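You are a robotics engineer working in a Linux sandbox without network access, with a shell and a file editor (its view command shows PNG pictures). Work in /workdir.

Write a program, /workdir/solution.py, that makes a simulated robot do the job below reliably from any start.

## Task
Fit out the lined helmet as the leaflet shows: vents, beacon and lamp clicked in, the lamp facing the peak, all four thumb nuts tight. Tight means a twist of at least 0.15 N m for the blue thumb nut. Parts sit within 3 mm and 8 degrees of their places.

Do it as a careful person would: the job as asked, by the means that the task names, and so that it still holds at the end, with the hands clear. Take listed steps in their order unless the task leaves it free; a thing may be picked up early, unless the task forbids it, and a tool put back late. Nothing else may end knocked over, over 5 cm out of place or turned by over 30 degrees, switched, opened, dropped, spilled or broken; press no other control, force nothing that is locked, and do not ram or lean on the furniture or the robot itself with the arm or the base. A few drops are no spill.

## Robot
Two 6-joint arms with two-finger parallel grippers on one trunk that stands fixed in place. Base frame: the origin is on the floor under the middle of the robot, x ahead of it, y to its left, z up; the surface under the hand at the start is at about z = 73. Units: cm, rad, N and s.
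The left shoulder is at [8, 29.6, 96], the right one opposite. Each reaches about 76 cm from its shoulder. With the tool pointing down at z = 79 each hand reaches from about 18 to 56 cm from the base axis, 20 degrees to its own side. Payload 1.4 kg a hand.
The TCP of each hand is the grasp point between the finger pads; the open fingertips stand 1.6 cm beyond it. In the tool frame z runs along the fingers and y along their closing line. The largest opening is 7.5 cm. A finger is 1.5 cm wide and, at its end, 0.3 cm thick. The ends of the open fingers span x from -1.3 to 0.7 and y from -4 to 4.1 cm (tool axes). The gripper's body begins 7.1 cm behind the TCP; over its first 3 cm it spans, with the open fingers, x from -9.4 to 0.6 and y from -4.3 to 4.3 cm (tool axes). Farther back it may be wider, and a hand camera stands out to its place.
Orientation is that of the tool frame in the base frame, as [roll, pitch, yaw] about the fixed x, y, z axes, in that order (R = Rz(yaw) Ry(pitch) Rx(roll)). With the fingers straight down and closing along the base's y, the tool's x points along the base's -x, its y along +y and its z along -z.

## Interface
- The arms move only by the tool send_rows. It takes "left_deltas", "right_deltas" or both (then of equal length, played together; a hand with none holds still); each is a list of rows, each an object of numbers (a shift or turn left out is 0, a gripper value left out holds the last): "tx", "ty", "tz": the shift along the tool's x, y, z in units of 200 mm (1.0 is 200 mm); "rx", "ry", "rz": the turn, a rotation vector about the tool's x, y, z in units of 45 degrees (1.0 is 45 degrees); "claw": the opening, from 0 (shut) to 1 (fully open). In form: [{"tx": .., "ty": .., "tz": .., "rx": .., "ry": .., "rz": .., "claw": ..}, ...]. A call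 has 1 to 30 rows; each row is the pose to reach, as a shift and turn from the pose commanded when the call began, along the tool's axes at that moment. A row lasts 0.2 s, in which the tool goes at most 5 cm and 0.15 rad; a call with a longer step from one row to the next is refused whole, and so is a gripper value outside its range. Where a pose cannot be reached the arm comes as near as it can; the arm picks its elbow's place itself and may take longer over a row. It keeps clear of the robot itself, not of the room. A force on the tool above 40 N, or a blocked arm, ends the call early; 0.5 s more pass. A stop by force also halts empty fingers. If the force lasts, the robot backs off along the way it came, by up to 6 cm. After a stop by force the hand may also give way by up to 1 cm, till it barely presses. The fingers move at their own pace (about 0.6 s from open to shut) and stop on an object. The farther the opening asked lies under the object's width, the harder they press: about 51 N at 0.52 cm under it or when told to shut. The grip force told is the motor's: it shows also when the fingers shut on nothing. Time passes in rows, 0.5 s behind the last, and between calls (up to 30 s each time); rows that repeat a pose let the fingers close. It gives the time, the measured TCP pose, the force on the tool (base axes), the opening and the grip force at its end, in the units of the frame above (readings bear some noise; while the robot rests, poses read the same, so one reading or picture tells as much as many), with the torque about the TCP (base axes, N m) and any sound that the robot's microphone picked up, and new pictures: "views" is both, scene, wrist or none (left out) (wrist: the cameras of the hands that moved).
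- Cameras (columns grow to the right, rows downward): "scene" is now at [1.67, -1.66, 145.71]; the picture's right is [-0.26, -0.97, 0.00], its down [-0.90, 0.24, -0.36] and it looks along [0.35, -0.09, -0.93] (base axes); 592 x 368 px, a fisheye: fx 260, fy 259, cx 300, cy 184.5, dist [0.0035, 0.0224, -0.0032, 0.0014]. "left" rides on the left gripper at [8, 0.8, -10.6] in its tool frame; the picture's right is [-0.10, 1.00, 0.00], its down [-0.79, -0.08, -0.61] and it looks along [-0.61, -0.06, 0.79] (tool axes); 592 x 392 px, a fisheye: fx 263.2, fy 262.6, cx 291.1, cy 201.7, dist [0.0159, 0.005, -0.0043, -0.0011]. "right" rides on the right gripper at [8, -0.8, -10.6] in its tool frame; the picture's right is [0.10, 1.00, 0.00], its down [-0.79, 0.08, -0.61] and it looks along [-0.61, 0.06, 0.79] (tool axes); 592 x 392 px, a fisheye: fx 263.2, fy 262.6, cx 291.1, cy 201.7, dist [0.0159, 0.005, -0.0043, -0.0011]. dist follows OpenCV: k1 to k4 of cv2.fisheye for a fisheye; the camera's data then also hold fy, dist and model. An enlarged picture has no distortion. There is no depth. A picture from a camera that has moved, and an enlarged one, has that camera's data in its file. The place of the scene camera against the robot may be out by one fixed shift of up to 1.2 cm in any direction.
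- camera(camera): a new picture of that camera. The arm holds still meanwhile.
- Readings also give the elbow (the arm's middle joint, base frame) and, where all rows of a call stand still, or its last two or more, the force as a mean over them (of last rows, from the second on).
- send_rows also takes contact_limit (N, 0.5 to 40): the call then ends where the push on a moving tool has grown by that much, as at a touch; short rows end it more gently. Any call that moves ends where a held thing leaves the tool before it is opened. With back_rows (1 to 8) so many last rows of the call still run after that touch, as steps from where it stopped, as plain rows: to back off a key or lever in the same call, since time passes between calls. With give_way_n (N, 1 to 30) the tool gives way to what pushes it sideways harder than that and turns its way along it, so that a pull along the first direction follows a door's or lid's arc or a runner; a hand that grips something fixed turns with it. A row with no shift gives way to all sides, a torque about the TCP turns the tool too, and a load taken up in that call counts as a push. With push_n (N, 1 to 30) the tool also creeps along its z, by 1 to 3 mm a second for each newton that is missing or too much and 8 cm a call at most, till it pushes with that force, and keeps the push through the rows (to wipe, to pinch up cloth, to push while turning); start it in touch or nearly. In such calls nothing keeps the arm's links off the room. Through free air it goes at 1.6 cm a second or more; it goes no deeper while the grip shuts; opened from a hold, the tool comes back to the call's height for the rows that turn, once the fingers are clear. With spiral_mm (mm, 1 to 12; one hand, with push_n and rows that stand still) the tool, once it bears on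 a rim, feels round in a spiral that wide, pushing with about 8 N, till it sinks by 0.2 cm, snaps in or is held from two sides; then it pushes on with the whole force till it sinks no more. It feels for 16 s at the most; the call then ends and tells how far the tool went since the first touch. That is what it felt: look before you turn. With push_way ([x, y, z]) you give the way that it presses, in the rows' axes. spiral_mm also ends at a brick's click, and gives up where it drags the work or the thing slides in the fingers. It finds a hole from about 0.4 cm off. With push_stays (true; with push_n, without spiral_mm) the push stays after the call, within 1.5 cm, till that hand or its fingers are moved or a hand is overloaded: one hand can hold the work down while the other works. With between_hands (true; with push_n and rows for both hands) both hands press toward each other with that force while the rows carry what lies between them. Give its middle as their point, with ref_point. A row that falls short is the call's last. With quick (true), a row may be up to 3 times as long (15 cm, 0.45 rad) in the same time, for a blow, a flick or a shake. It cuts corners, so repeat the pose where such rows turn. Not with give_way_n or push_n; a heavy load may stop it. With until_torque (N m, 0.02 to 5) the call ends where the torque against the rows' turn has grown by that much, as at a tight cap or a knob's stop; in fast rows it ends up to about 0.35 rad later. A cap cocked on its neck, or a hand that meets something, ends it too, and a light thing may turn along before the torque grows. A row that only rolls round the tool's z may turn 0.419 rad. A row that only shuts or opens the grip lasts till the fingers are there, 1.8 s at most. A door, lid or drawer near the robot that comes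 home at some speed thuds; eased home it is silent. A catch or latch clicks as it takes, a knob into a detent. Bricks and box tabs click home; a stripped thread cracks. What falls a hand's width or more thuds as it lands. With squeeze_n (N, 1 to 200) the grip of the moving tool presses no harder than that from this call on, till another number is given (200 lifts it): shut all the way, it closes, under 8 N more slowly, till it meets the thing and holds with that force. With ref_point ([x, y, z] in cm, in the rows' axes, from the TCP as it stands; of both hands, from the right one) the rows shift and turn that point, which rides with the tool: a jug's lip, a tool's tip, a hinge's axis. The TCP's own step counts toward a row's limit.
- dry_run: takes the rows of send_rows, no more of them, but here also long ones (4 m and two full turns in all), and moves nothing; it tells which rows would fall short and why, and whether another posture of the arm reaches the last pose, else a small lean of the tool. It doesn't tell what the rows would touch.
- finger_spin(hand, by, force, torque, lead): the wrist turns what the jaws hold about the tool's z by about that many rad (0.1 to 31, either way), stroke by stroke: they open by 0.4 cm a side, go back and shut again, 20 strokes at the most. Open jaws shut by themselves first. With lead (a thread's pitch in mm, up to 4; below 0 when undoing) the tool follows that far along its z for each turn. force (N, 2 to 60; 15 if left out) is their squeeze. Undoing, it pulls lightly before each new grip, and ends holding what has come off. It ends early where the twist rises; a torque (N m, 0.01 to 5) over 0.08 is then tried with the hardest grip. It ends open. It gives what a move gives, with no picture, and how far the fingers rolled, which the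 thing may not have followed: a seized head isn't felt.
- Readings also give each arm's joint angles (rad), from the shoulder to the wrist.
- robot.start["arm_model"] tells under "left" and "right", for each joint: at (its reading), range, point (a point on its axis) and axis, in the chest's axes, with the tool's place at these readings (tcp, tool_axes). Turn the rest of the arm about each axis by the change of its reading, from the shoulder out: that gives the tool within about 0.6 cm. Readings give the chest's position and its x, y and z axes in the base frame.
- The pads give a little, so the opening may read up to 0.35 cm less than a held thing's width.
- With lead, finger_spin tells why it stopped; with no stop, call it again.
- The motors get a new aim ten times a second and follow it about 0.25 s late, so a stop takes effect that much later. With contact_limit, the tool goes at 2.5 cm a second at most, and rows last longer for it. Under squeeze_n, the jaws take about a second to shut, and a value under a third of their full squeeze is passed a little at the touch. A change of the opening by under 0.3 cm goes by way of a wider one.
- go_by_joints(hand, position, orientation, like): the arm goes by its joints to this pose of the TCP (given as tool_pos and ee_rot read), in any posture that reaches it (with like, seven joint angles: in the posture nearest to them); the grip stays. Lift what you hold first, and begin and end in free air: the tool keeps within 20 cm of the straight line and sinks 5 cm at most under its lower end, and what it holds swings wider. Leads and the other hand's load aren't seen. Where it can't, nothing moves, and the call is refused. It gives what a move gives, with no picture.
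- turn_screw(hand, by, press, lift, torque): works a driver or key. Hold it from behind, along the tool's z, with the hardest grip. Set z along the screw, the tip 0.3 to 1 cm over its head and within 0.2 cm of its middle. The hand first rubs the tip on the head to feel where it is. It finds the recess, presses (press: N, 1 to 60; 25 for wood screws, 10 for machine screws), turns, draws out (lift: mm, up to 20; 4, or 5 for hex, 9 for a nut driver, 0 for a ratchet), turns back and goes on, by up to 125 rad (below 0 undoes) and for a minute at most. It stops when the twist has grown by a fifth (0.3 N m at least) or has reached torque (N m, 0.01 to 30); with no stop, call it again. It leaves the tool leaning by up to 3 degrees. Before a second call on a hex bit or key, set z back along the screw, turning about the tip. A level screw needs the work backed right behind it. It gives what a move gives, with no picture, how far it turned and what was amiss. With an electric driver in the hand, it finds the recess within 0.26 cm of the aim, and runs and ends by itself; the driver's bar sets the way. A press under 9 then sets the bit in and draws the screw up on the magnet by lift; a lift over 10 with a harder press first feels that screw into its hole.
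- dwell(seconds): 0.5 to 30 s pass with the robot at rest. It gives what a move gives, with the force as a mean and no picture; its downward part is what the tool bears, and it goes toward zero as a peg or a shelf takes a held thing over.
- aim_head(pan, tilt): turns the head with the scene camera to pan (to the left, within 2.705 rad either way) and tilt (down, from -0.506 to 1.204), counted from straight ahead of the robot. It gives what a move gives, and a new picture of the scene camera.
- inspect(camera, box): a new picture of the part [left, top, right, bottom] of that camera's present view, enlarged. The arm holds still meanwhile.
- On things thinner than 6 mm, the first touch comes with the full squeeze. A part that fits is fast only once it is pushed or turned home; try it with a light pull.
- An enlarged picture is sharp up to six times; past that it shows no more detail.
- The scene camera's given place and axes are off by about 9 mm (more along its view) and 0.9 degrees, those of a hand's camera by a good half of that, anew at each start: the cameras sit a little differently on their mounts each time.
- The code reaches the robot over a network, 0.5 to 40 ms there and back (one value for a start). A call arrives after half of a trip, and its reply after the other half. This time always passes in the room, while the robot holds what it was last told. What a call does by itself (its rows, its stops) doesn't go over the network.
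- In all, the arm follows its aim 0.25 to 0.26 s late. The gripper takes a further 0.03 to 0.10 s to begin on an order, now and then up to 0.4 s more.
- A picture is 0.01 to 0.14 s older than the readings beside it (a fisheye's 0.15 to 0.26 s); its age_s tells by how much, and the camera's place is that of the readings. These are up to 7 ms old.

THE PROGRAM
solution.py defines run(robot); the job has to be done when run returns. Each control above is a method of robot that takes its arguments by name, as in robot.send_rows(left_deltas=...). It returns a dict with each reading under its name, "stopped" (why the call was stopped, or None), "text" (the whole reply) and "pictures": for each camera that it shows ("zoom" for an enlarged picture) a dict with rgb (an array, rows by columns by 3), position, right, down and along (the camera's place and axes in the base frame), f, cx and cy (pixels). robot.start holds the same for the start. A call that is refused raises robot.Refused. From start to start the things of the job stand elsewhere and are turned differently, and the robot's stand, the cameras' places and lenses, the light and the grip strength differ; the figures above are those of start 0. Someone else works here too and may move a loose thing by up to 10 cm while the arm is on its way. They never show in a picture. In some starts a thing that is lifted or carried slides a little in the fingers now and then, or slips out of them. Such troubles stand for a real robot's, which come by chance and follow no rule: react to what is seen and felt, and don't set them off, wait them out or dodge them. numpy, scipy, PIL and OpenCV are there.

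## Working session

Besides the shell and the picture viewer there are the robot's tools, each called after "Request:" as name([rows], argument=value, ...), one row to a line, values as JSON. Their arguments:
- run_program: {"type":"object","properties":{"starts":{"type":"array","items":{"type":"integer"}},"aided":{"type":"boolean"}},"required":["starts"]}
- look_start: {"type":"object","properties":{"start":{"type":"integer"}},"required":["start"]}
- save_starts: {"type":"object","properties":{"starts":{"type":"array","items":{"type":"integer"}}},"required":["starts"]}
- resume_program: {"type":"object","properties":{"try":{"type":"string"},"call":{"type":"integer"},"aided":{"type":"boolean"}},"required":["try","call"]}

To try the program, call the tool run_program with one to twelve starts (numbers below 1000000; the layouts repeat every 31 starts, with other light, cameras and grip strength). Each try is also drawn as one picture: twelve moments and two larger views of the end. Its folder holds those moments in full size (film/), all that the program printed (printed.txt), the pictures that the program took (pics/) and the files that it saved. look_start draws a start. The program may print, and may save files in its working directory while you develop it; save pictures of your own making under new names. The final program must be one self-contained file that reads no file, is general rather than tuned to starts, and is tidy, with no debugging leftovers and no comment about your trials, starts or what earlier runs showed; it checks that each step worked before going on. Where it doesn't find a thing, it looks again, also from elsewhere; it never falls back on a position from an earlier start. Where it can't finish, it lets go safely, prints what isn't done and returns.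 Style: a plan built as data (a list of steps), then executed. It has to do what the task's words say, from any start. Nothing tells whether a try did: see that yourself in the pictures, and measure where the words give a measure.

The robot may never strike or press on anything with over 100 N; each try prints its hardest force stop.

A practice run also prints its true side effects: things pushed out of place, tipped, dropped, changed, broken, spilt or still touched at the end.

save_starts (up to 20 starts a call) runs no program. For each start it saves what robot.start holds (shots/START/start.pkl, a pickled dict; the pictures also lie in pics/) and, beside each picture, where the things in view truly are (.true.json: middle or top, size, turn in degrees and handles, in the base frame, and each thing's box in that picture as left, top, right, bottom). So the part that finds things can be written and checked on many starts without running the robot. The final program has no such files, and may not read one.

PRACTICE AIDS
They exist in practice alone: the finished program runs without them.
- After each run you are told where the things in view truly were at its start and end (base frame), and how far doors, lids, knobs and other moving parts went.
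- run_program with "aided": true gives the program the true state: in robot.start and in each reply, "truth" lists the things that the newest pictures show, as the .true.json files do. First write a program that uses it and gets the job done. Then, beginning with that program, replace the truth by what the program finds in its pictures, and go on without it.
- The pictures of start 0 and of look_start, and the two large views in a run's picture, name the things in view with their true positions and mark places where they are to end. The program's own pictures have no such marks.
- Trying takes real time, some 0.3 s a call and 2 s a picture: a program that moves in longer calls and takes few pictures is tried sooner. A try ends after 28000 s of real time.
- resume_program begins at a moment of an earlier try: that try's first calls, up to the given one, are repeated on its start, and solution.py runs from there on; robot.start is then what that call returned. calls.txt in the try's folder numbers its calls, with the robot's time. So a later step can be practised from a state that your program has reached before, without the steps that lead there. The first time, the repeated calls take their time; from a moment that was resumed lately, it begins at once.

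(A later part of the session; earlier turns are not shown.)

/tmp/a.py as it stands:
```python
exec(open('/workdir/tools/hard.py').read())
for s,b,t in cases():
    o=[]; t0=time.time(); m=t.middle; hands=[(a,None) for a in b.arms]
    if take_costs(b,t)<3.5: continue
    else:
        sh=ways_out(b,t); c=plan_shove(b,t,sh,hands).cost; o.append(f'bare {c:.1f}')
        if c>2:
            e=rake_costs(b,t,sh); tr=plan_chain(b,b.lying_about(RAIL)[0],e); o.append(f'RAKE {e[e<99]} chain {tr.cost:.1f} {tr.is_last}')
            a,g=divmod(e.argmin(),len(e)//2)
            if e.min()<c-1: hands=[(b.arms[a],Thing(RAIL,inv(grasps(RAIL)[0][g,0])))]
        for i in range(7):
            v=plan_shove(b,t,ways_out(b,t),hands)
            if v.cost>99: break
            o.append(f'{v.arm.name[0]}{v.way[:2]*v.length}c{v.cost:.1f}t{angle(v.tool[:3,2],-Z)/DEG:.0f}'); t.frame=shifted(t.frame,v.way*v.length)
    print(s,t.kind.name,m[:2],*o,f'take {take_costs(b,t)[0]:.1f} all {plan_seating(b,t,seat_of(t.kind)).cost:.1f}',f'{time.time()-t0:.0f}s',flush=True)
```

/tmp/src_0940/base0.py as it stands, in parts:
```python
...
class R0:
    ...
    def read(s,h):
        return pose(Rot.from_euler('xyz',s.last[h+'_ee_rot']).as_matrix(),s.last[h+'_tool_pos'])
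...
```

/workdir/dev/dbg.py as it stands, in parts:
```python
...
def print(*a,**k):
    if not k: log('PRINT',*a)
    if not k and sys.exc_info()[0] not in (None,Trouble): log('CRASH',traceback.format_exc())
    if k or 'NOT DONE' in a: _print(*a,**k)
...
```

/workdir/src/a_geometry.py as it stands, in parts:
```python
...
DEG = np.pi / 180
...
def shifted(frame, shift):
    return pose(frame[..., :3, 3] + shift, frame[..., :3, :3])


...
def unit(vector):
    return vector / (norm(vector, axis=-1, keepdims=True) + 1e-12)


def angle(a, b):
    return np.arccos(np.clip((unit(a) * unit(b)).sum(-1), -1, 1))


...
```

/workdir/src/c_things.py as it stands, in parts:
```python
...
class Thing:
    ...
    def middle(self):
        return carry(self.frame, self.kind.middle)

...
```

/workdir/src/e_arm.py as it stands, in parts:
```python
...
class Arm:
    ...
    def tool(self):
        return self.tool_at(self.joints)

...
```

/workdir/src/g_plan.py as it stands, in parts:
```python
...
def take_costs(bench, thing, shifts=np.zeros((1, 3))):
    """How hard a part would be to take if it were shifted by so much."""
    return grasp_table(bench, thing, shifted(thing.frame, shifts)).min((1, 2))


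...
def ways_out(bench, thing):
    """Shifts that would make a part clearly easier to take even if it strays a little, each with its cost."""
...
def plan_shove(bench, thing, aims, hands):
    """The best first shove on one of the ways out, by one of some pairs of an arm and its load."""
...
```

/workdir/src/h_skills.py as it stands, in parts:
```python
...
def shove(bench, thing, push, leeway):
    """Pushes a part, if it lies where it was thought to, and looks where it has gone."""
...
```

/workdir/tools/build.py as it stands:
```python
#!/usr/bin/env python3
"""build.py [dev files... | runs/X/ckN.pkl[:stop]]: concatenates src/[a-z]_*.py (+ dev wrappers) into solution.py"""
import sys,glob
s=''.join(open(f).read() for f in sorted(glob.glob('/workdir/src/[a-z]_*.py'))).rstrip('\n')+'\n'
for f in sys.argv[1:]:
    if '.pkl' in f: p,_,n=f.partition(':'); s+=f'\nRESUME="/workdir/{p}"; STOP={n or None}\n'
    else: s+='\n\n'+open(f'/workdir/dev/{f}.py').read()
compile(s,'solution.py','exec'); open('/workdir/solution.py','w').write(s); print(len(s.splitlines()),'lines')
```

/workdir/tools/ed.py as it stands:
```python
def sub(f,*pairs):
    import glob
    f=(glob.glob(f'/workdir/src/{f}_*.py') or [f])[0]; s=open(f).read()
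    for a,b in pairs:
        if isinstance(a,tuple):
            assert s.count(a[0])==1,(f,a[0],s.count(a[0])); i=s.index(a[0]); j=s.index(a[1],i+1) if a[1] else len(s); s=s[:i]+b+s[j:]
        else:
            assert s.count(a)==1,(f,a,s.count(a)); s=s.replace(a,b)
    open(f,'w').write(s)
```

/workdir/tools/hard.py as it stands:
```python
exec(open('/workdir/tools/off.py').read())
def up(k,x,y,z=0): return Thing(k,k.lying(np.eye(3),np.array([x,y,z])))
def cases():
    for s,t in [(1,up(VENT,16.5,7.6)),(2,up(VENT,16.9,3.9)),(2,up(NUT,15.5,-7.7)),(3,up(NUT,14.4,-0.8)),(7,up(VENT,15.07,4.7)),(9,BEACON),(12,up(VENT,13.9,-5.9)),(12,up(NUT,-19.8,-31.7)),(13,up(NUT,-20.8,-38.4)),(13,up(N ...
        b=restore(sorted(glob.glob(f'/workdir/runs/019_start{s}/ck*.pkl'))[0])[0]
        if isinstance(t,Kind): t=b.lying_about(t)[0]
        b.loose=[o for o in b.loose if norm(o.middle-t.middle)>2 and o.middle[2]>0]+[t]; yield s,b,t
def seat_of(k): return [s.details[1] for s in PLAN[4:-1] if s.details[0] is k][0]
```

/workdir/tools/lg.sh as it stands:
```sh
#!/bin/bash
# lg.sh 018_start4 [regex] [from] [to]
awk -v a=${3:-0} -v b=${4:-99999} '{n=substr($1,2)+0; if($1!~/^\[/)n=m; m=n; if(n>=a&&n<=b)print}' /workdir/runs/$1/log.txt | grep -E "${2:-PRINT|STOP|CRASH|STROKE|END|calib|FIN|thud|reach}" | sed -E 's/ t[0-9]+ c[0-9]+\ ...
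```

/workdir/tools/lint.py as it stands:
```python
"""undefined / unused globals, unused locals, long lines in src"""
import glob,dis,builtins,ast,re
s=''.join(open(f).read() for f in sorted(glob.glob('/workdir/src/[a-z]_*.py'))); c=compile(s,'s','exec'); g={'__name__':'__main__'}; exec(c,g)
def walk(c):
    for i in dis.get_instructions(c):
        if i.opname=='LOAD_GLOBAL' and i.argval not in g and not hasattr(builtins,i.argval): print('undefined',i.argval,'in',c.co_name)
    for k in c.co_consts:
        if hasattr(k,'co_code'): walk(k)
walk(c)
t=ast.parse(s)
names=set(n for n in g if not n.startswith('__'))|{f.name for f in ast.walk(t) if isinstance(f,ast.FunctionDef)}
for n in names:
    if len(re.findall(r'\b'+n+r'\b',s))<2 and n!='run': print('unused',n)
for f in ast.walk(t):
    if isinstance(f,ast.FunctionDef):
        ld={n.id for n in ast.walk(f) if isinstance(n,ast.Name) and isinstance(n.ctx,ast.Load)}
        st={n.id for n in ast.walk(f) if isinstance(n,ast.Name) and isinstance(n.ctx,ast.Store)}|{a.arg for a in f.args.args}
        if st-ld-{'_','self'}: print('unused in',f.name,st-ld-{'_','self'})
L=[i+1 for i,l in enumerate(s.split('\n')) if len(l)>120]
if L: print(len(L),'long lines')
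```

```bash
cd /workdir && cat src/c_things.py
```

```text
# ---------------------------------------------------------------------------- the kit and the bench

@dataclass
class Grip:
    """Two opposite sides by which a part can be held.

    The fingertips stay within the band, a span of heights in the part. A grip that does not fit
    only serves to turn the part over or to fetch it out of a tight spot.
    """
    centre: tuple
    closing: np.ndarray
    width: float
    band: tuple = (-9, 9)
    fits: bool = True
    cost: float = 0


class Kind:
    """A sort of part. Its own origin lies in the face that comes to rest on the helmet.

    Spins are the turns about z that leave it the same, rests the ways in which it lies on a
    table, the first of them upright, and leans other ways in which it may be propped up.
    The vivid shape leaves out the dark pieces, which are lost against the helmet.
    """

    def __init__(self, name, colour, weight, shape, grips, spins, rests, leans=()):
        self.name, self.colour, self.weight, self.shape, self.grips = name, colour, weight, shape, grips
        self.spins, self.rests, self.is_round = about(Z, spins), np.array(rests), len(spins) > 2
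        self.points = np.concatenate([solid.points for solid in shape])
        self.hull, self.samples = Solid(None, self.points), self.points[::7]
        self.vivid = [Solid(None, solid.points) if solid.colour == "dark" and not solid.is_mark else solid
                      for solid in shape]
        self.middle = (self.points.min(0) + self.points.max(0)) / 2
        self.radius = norm(self.points - self.middle, axis=1).max()
        faces = shape[0].faces
        self.partings = np.array([faces[(solid.points @ faces[:, :3].T + faces[:, 3]).min(0).argmax()]
                                  for solid in shape])
        self.resting = [turn for rest in rests for turn in self.headings(rest)]
        self.leaning = [self.headings(lean) for lean in [rests[0], *leans]]

    def headings(self, rest, step=15):
        """A way of lying, turned every way on the table."""
        if self.is_round and abs(rest[2, 2]) > 0.999:
            return rest[None]
        return about(Z, range(0, 360, step)) @ rest

    def like(self, turn, other):
        """Of all turns that look the same as one, the nearest to another."""
        if self.is_round:
            return tipped(other[:, 2], turn[:, 2]) @ other
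        return max(turn @ self.spins, key=lambda spun: np.trace(spun.T @ other))

    def difference(self, turn, other):
        return norm(rotvec(self.like(turn, other) @ other.T))

    def topple(self, turn):
        """The least turn that brings the part to rest on a flat surface."""
        ups = self.rests[:, 2]
        if self.is_round:
            ups = np.c_[np.outer(norm(ups[:, :2], axis=1), unit(turn[2, :2])), ups[:, 2]]
        return tipped(turn @ ups[(ups @ turn[2]).argmax()], Z)

    def lying(self, turn, under):
        """The pose of the part on a surface, with its middle over a point of that surface."""
        return pose(under - np.r_[(turn @ self.middle)[:2], (self.points @ turn[2]).min()], turn)


@dataclass(eq=False)
class Thing:
    """A part at a pose. The pose is exact if the scene camera gave it, for that knows no errors of the arms.

    A part on the helmet is fast once it has snapped in or is screwed tight.
    """
    kind: Kind
    frame: np.ndarray
    is_exact: bool = False
    is_fast: bool = False

    @property
    def middle(self):
        return carry(self.frame, self.kind.middle)

    @property
    def shape(self):
        return moved(self.kind.shape, self.frame)

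    @property
    def hull(self):
        return self.kind.hull.moved(self.frame)

    def touches(self, point):
        return clearances([self.hull], point[None], 0)[0] < 0.6


def peak_shape():
    def plate(points):
        return Solid("white", np.r_[points, points - 0.01 * Z])

    shape = []
    for y in (3.8, -3.8):
        shape += [lathe(None, (1.1, 0), (1.1, 1.2), at=(0, y, 0)), *discs((0, y, 1.2), ("white", 1.1), ("dark", 0.28))]
    s = np.linspace(-1, 1, 11)
    front = np.c_[8.5 - 2.05 * s ** 2 - 1.85 * s ** 4, 5.9 * s, np.full(11, 0.29)]
    shape.append(plate(np.r_[front, [(1.1, 4.8, 1.2), (1.1, -4.8, 1.2)]]))
    wing = np.array([(-0.08, 7.23, 0.35), (0.75, 6, 0.85), (4.6, 5.9, 0.29), (3.4, 4.9, 0.7), (1.1, 4.8, 1.2)])
    shape += [plate(points * (1, side, 1)) for side in (1, -1) for points in (wing[:4], wing[1:])]
    return shape + [cushion("white", (2.25, 0.66, 1.1), 0.15, (3.6, 0, 1.85))]


def askew(height, *widths):
    """Grips across a round part that are more and more aslant to its axis."""
    return [Grip((0, 0, height), about(X, 11 * k) @ Y, width, fits=False, cost=1.5 * k) for k, width in enumerate(widths, 1)]


ROUND = range(0, 360, 15)
VENT = Kind(
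    "vent", "orange", 0.1,
    [lathe("orange", (1.3, 0), (1.3, 0.95), (1.14, 1.1)), lathe("orange", (0.8, 0), (0.8, -0.68), (0.66, -0.8)),
     *glossy(discs((0, 0, 1.1), (None, 1.15), ("dark", 0.98), ("orange", 0.75), ("dark", 0.53), ("orange", 0.3)))],
    [Grip((0, 0, 0.5), Y, 2.6, band=(0.42, 0.8)), Grip((0, 0, 0.15), Z, 1.9, fits=False),
     Grip((0, 0, 0.7), Y, 2.6, band=(0.55, 0.5), fits=False, cost=1), *askew(0.6, 2.7)],
    ROUND, about(Y, [0, 54, 90, 180]), about(Y, [22, 120, 152]))
BEACON = Kind(
    "beacon", "red", 0.15,
    [lathe("dark", (1.4, 0), (1.4, 1.11)), lathe("dark", (0.6, 0), (0.6, -0.68), (0.48, -0.8)),
     lathe("red", (1.3, 1.11), (1.24, 1.9), (0.96, 2.35), (0.72, 2.52), (0, 2.61))],
    [Grip((0, 0, 0.7), Y, 2.8, band=(0.52, 1.3)), *askew(0.7, 2.9, 3)],
    ROUND, about(Y, [0, 42, 90]), about(Y, [20, 68, 104, 130, 158, 180]))
NUT = Kind(
    "thumb nut", "blue", 0.1,
    [lathe("blue", (1.07, 0.4), (1.07, 1.42)), lathe("blue", (0.74, 0), (0.74, 0.4)),
     lathe("bright blue", (1.04, 1.49), (1.04, 1.5)), *discs((0, 0, 1.5), ("dark", 0.28)),
     *discs((0, 0, 0), ("dark", 0.36), way=-1)],
    [Grip((0, 0, 0.9), Y, 2.2, band=(0.35, 1.2)), Grip((0, 0, 0.75), Z, 1.5, fits=False),
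     Grip((0, 0, 1.1), Y, 2.2, band=(0.8, 0.8), fits=False, cost=1), *askew(1.15, 2.3)],
    ROUND, about(Y, [0, 90, 48, 180]), about(Y, [22, 120, 152]))
LAMP = Kind(
    "lamp", "yellow", 0.4,
    [cushion("yellow", (1.58, 1.7, 1.5), 0.37, (-0.15, 0, 1.5)),
     box((-0.98, 0.98), (-0.58, 0.58), (-0.79, 0), colour="dark"),
     *moved([lathe("dark", (1.29, 1.43), (1.29, 2.13)), *discs((0, 0, 2.13), ("white", 1.08))],
            pose((0, 0, 1.56), about(Y, 90)))],
    [Grip((0, 0, 1.4), Y, 3.4), Grip((0.2, 0, 1.55), X, 3.85), Grip((0, 0, 1.1), Z, 3.8, fits=False)],
    [0], [*about(Y, [0, 90, 180, -90]), *about(X, [90, -90])], [*about(Y, [45, -50]), *about(X, [40, -40])])
RAKE_GRIP = Grip((-4, 0, 0.45), Y, 3.2, band=(0.22, 0.68), fits=False, cost=2)
RAIL = Kind(
    "rail", "white", 0.55,
    [slab(None, 5.6, 1.6, 0, 0.88, 0.6), slab("white", 5.58, 1.59, 0.88, 0.89, 0.6),
     box((-1.02, 1.02), (-0.7, 0.7), (0.89, 0.893), colour="dark")],
    [*(Grip((x, 0, 0.45), Y, 3.2, band=(0.22, 0.68)) for x in (0, 2)), RAKE_GRIP],
    [0, 180], [np.eye(3)], about(Y, [12]))
RAIL.samples = np.array(list(product(np.linspace(-5.5, 5.5, 19), (-1.6, 1.6), (0, 0.88))))
PEAK = Kind(
    "peak", "white", 0.4, peak_shape(),
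    [Grip((3.2, 0, 2), Y, 1.45, band=(1.45, 9)), Grip((3.75, 0, 2), X, 4.9, band=(1.5, 9), cost=2.5)],
    [0], [np.eye(3)])
KIT = {VENT: 4, BEACON: 1, NUT: 4, LAMP: 1, PEAK: 1, RAIL: 1}

ON_HELMET, SOCKET_HEIGHT = 12, 14.2
CROWN = np.array([0, 0, SOCKET_HEIGHT])
SOCKETS = [(x, y, 1.0) for x in (5.2, -5.2) for y in (-2.8, 3.2)] + [(0, 9.4, 0.8)]
STUDS = [(0, 4.2, 14.8, 16.6), (0, -4.2, 14.8, 16.6), (3.8, -9, 13, 15.1), (-3.8, -9, 13, 15.1)]


def helmet_shape():
    dome = [circle(24) * (11.1, 13.85, 0) * np.cos(up) ** 0.9 + Z * (1.2 + 12.9 * np.sin(up) ** 0.9)
            for up in np.linspace(0, 1.5, 8)]
    shape = [Solid(None, np.concatenate(dome)), lathe(None, (1.7, 8), (1.7, SOCKET_HEIGHT), at=(0, 9.4, 0))]
    shape += [slab(None, 1.7, 4.7, 9, SOCKET_HEIGHT, 1.69, at=(x, 0.2, 0)) for x in (5.2, -5.2)]
    for x, y, ring in SOCKETS:
        shape += discs((x, y, SOCKET_HEIGHT), ("white", ring + 0.085), ("dark", ring - 0.085))
    for x, y, foot, tip in STUDS:
        shape += [lathe(None, (1.1, 7), (1.1, foot), at=(x, y, 0)), lathe(None, (0.27, foot), (0.27, tip), at=(x, y, 0))]
    return shape


HELMET = helmet_shape()
BOARD_X, BOARD_Y, BOARD_TOP = (-17.5, 12.5), (-40, 36), 1.2
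TABLE_X, TABLE_Y = (-22.5, 57.5), (-62, 58)
SURFACES = [box(TABLE_X, TABLE_Y, (-10, 0)), box(BOARD_X, BOARD_Y, (-5, BOARD_TOP)),
            box((-1.9, 9.2), (22.2, 33.2), (-5, 2.8)), box((-10.3, -5.3), (22.2, 33.2), (-5, 2.8))]
FLOORS = [*SURFACES, box((-7.5, 7.5), (-15, 11.5), (13, SOCKET_HEIGHT))]
PEGS = [lathe(None, (0.9, 0), (0.9, 3.2), at=(x, y, 0)) for x in (8.9, -8.9) for y in (9.3, -9.3)]
WALLS = [box((-90, 90), (TABLE_Y[1], 90), (-10, 150)), box((TABLE_X[1], 90), (-150, 90), (-10, 150)),
         box((5, 90), (-150, TABLE_Y[0] - 3), (-10, 15))]
LEAFLET_FACE = np.array([(-9.65, 21, 0), (-9.65, -21, 0), (0, -21, 26.5), (0, 21, 26.5)])
LEAFLET = Solid(None, np.r_[LEAFLET_FACE, LEAFLET_FACE * (-1, 1, 1)])
```

```bash
cd /workdir && OMP_NUM_THREADS=1 timeout 570 python3 /tmp/a.py 2>&1 | cut -c1-250
```

```text
2 vent [16.9  3.9] bare 4.6 RAKE [0.46 0.6  0.97 1.42] chain 4.9 True l[0. 5.]c0.5t49 take 0.6 all 4.5 15s
3 thumb nut [14.4 -0.8] bare 6.5 RAKE [1.72 1.93 1.91 1.93] chain 4.0 True l[0. 5.]c1.8t57 l[0. 5.]c1.6t48 take 1.6 all 2.9 32s
9 beacon [20.68 33.48] bare 2.3 RAKE [0. 0.] chain 7.0 False l[-4.16  2.4 ]c0.0t49 take 0.4 all 2.2 18s
13 thumb nut [-20.8 -38.4] bare 1.1 r[-0. -3.]c2.0t54 r[-0. -3.]c0.9t48 r[-0. -3.]c0.9t48 take 1.5 all 4.2 44s
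13 thumb nut [-20.3  -6.6] bare 3.5 RAKE [2.62 3.63 2.6  3.1 ] chain 10.2 False l[0. 3.]c3.6t35 l[0. 3.]c2.3t35 r[-0. -3.]c3.0t30 l[0. 3.]c2.5t34 r[-0.  -0.9]c3.9t30 l[0. 3.]c3.8t35 r[-0. -3.]c2.6t30 take inf all inf 71s
14 vent [16.3  9.1] bare inf RAKE [1.42 2.36] chain 8.9 False l[0. 5.]c1.4t61 l[0. 5.]c0.0t62 l[0. 5.]c0.0t58 l[0. 5.]c0.0t62 l[0. 5.]c0.0t63 take 1.4 all 7.8 15s
```

```bash
cd /workdir && cat > /tmp/b.py <<'E'
exec(open('/workdir/tools/hard.py').read())
for s,b,t in cases():
    if s==13 and t.middle[1]>-10:
        ys=np.arange(-40,41,4.)
        for dx in (0,0.8,1.6):
            print(dx,take_costs(b,t,np.c_[ys*0+dx,ys-t.middle[1],ys*0]).round(1))
        print(ways_out(b,t))
E
OMP_NUM_THREADS=1 timeout 570 python3 /tmp/b.py 2>&1 | cut -c1-400; W=150 tools/lg.sh 024_start137 'SHOVE\?|PRINT|STEP|PLAN.*nut' | head -70
```

```text
0 [inf inf 1.  1.  1.3 0.5 0.5 1.1 inf inf inf inf inf 2.4 1.2 2.1 2.7 1.5 3.4 1.2 0.4]
0.8 [inf 1.5 0.8 1.8 0.7 0.7 0.7 0.7 2.4 inf inf inf 3.5 1.8 1.  2.7 1.3 1.1 2.3 3.8 0.4]
1.6 [2.8 2.1 1.9 1.9 1.7 1.7 1.7 1.8 inf inf inf inf inf 2.5 2.1 2.4 2.1 inf inf inf 0.4]
[(1.738017844576705, array([ -0., -10.,   0.])), (2.469035854336063, array([ 1.  , -1.73,  0.  ])), (4.714450774713521, array([ 0., 20.,  0.]))]
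[0] STEP find the helmet and the parts
[21] STEP learn where the left hand truly is
[63] STEP learn where the right hand truly is
[106] STEP bring every part within reach
[115] SHOVE? nut [-20.45 -6.61 .75] tilt 0 yaw -8 [('l', False), ('r', False)] [-0. -4.8 1.51] [.87 -.5 2.16] left [-0. -3. 0.] z [-.46 -.04 -.89] cos
[115] SHOVE? nut [-20.45 -6.61 .75] tilt 0 yaw -8 [('l', True)] [-0. -4.8 1.51] [.87 -.5 2.16] left [-0. -4.8 0.] z [-.13 .17 -.98] cost 3.7
[115] SHOVE? nut [-20.45 -6.61 .75] tilt 0 yaw -8 [('l', True)] [-0. -4.8 1.51] [.87 -.5 2.16] left [-0. -4.8 0.] z [-.03 .08 -1.] cost 2.6
[115] SHOVE? nut [-20.45 -6.61 .75] tilt 0 yaw -8 [('r', True)] [-0. -4.8 1.51] [.87 -.5 2.16] cost inf
[115] SHOVE? nut [-20.45 -6.61 .75] tilt 0 yaw -8 [('r', True)] [-0. -4.8 1.51] [.87 -.5 2.16] cost inf
[156] SHOVE? nut [-20.45 -6.61 .75] tilt 0 yaw -8 [('l', True)] [-0. -4.8 1.51] [.87 -.5 2.16] left [-0. -4.8 0.] z [-.09 0. -1.] cost 2.6
[160] SHOVE? nut [-20.13 -6.6 .75] tilt 0 yaw -8 [('l', True)] [-0. -4.8 1.48] [.5 -.87 1.88] left [-0. -4.8 0.] z [-.1 .11 -.99] cost 2.5
[175] SHOVE? nut [-20.12 -11.33 .75] tilt 0 yaw -8 [('l', True)] cost inf
[186] SHOVE? nut [-21.13 -38.31 .75] tilt 0 yaw 6 [('l', False), ('r', False)] [2.4 -4.16 1.27] [2.6 -1.5 1.67] left [.45 -.78 0.] z [-.58 -.53 -.62] 
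[186] SHOVE? nut [-21.13 -38.31 .75] tilt 0 yaw 6 [('l', True)] [2.4 -4.16 1.27] [2.6 -1.5 1.67] left [.75 -1.3 0.] z [-.77 -.58 -.26] cost 5.3
[186] SHOVE? nut [-21.13 -38.31 .75] tilt 0 yaw 6 [('l', True)] [2.4 -4.16 1.27] [2.6 -1.5 1.67] left [.75 -1.3 0.] z [-.7 -.63 -.33] cost 4.3
[186] SHOVE? nut [-21.13 -38.31 .75] tilt 0 yaw 6 [('r', True)] [2.4 -4.16 1.27] [2.6 -1.5 1.67] cost inf
[186] SHOVE? nut [-21.13 -38.31 .75] tilt 0 yaw 6 [('r', True)] [2.4 -4.16 1.27] [2.6 -1.5 1.67] cost inf
[200] SHOVE? nut [-21.13 -38.31 .75] tilt 0 yaw 6 [('l', True)] [2.4 -4.16 1.27] [2.6 -1.5 1.67] left [2.4 -4.16 0.] z [-.69 -.64 -.34] cost 2.5
[217] SHOVE? nut [-6.56 -61.46 1.07] tilt 90 yaw -129 [('l', True)] cost inf
[229] STEP click in the far front vent
[264] STEP click in the far rear vent
[298] STEP click in the near front vent
[330] STEP click in the near rear vent
[366] STEP click in the beacon
[402] STEP lay the rail on its studs
[444] PRINT lay the rail on its studs: _() missing 1 required positional argument: 'spread'
[451] STEP screw the rail's rear nut tight
[459] PLAN nut [-.98 -42.3 .75] tilt 0 yaw 134 right w2.2 cost 2.3 pitch 30->30 seat nut [-0. 4.2 16.45] tilt 0 yaw 120
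[459] PLAN nut [-16.37 -27.49 1.95] tilt 0 yaw 15 left w2.2 cost 1.4 pitch -10->-10 seat nut [-0. 4.2 16.45] tilt 0 yaw 60
[459] PLAN nut [-20.12 -11.33 .75] tilt 0 yaw -8 left w2.2 cost 2.3 pitch -15->-15 seat nut [-0. 4.2 16.45] tilt 0 yaw 90
[459] PLAN none nut [-20.84 -42.6 .73] tilt 0 yaw -10
[491] PRINT screw the rail's rear nut tight: _() missing 1 required positional argument: 'spread'
[623] STEP screw the rail's front nut tight
[623] PLAN nut [-.98 -42.3 .75] tilt 0 yaw 134 right w2.2 cost .9 pitch 20->20 seat nut [0. -4.2 16.45] tilt 0 yaw -135
[623] PLAN nut [-20.12 -11.33 .75] tilt 0 yaw -8 left w2.2 cost 2.4 pitch -15->-15 seat nut [0. -4.2 16.45] tilt 0 yaw -120
[623] PLAN none nut [-20.84 -42.6 .73] tilt 0 yaw -10
[662] PRINT screw the rail's front nut tight: _() missing 1 required positional argument: 'spread'
[787] STEP lay the peak on its studs
[849] PRINT lay the peak on its studs: _() missing 1 required positional argument: 'spread'
[856] STEP screw the peak's far nut tight
[856] PLAN nut [-20.12 -11.33 .75] tilt 0 yaw -8 left w2.2 cost 2.6 pitch -15->-15 seat nut [3.8 -9. 14.95] tilt 0 yaw -135
[856] PLAN none nut [-20.84 -42.6 .73] tilt 0 yaw -10
[856] PRINT screw the peak's far nut tight: no free way for the left arm
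[862] PLAN nut [-20.12 -11.33 .75] tilt 0 yaw -8 left w2.2 cost 2.6 pitch -15->-15 seat nut [3.8 -9. 14.95] tilt 0 yaw -135
[862] PLAN none nut [-20.84 -42.6 .73] tilt 0 yaw -10
[862] PRINT screw the peak's far nut tight: no free way for the left arm
[868] PLAN nut [-20.12 -11.33 .75] tilt 0 yaw -8 left w2.2 cost 2.6 pitch -15->-15 seat nut [3.8 -9. 14.95] tilt 0 yaw -135
[868] PLAN none nut [-20.84 -42.6 .73] tilt 0 yaw -10
[868] PRINT screw the peak's far nut tight: no free way for the left arm
[874] PLAN nut [-20.12 -11.33 .75] tilt 0 yaw -8 left w2.2 cost 2.6 pitch -15->-15 seat nut [3.8 -9. 14.95] tilt 0 yaw -135
[874] PLAN none nut [-20.84 -42.6 .73] tilt 0 yaw -10
[874] PRINT screw the peak's far nut tight: no free way for the left arm
[874] PRINT NOT DONE screw the peak's far nut tight
[874] STEP clear the hands
[876] STEP screw the peak's near nut tight
[876] PLAN nut [-20.12 -11.33 .75] tilt 0 yaw -8 left w2.2 cost 2.6 pitch -15->-15 seat nut [-3.8 -9. 14.95] tilt 0 yaw -135
[876] PLAN none nut [-20.84 -42.6 .73] tilt 0 yaw -10
[876] PRINT screw the peak's near nut tight: no free way for the left arm
[882] PLAN nut [-20.12 -11.33 .75] tilt 0 yaw -8 left w2.2 cost 2.6 pitch -15->-15 seat nut [-3.8 -9. 14.95] tilt 0 yaw -135
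[882] PLAN none nut [-20.84 -42.6 .73] tilt 0 yaw -10
[882] PRINT screw the peak's near nut tight: no free way for the left arm
[888] PLAN nut [-20.12 -11.33 .75] tilt 0 yaw -8 left w2.2 cost 2.6 pitch -15->-15 seat nut [-3.8 -9. 14.95] tilt 0 yaw -135
[888] PLAN none nut [-20.84 -42.6 .73] tilt 0 yaw -10
[888] PRINT screw the peak's near nut tight: no free way for the left arm
[894] PLAN nut [-20.12 -11.33 .75] tilt 0 yaw -8 left w2.2 cost 2.6 pitch -15->-15 seat nut [-3.8 -9. 14.95] tilt 0 yaw -135
[894] PLAN none nut [-20.84 -42.6 .73] tilt 0 yaw -10
[894] PRINT screw the peak's near nut tight: no free way for the left arm
[894] PRINT NOT DONE screw the peak's near nut tight
[894] STEP clear the hands
[896] STEP click in the lamp, facing the peak
```

```bash
cd /workdir && python3 - <<'E'
import sys; sys.path.insert(0,'tools')
from ed import sub
sub('j',("""    while count < 10:
        push = plan_shove(bench, thing, ways_out(bench, thing), [(arm, arm.load) for arm in arms])
        if np.isinf(push.cost):
            break
        shove(bench, thing, push, leeway=0.1 * (count % 3))
        count += 1
        if thing not in bench.loose:
            break
""","""    while count < 10 and thing in bench.loose:
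        push = plan_shove(bench, thing, aims, [(arm, arm.load) for arm in arms])
        if np.isinf(push.cost):
            break
        shove(bench, thing, push, leeway=0.1 * (count % 3))
        aims = [(cost, shift) for cost, shift in ways_out(bench, thing) if unit(shift) @ push.way > -0.6]
        count += 1
"""))
E
cat > /tmp/b.py <<'E'
exec(open('/workdir/tools/hard.py').read())
for s,b,t in cases():
    if s==13 and t.middle[1]>-10:
        o=[]; hands=[(a,None) for a in b.arms]; aims=ways_out(b,t)
        for i in range(10):
            v=plan_shove(b,t,aims,hands)
            if v.cost>99: break
            o.append(f'{v.arm.name[0]}{v.way[:2]*v.length}c{v.cost:.1f}t{angle(v.tool[:3,2],-Z)/DEG:.0f}'); t.frame=shifted(t.frame,v.way*v.length)
            aims=[(c,s) for c,s in ways_out(b,t) if unit(s)@v.way>-.6]
        print(*o,take_costs(b,t))
E
OMP_NUM_THREADS=1 timeout 570 python3 /tmp/b.py 2>&1 | cut -c1-400; python3 tools/build.py dbg && python3 tools/lint.py
```

```text
l[0. 3.]c3.5t36 l[0. 3.]c0.8t35 l[0. 3.]c2.3t33 r[0. 3.]c3.6t46 r[0. 3.]c3.4t34 r[0. 3.]c2.4t38 r[0. 3.]c2.9t38 [1.15]
2400 lines
7 long lines
```

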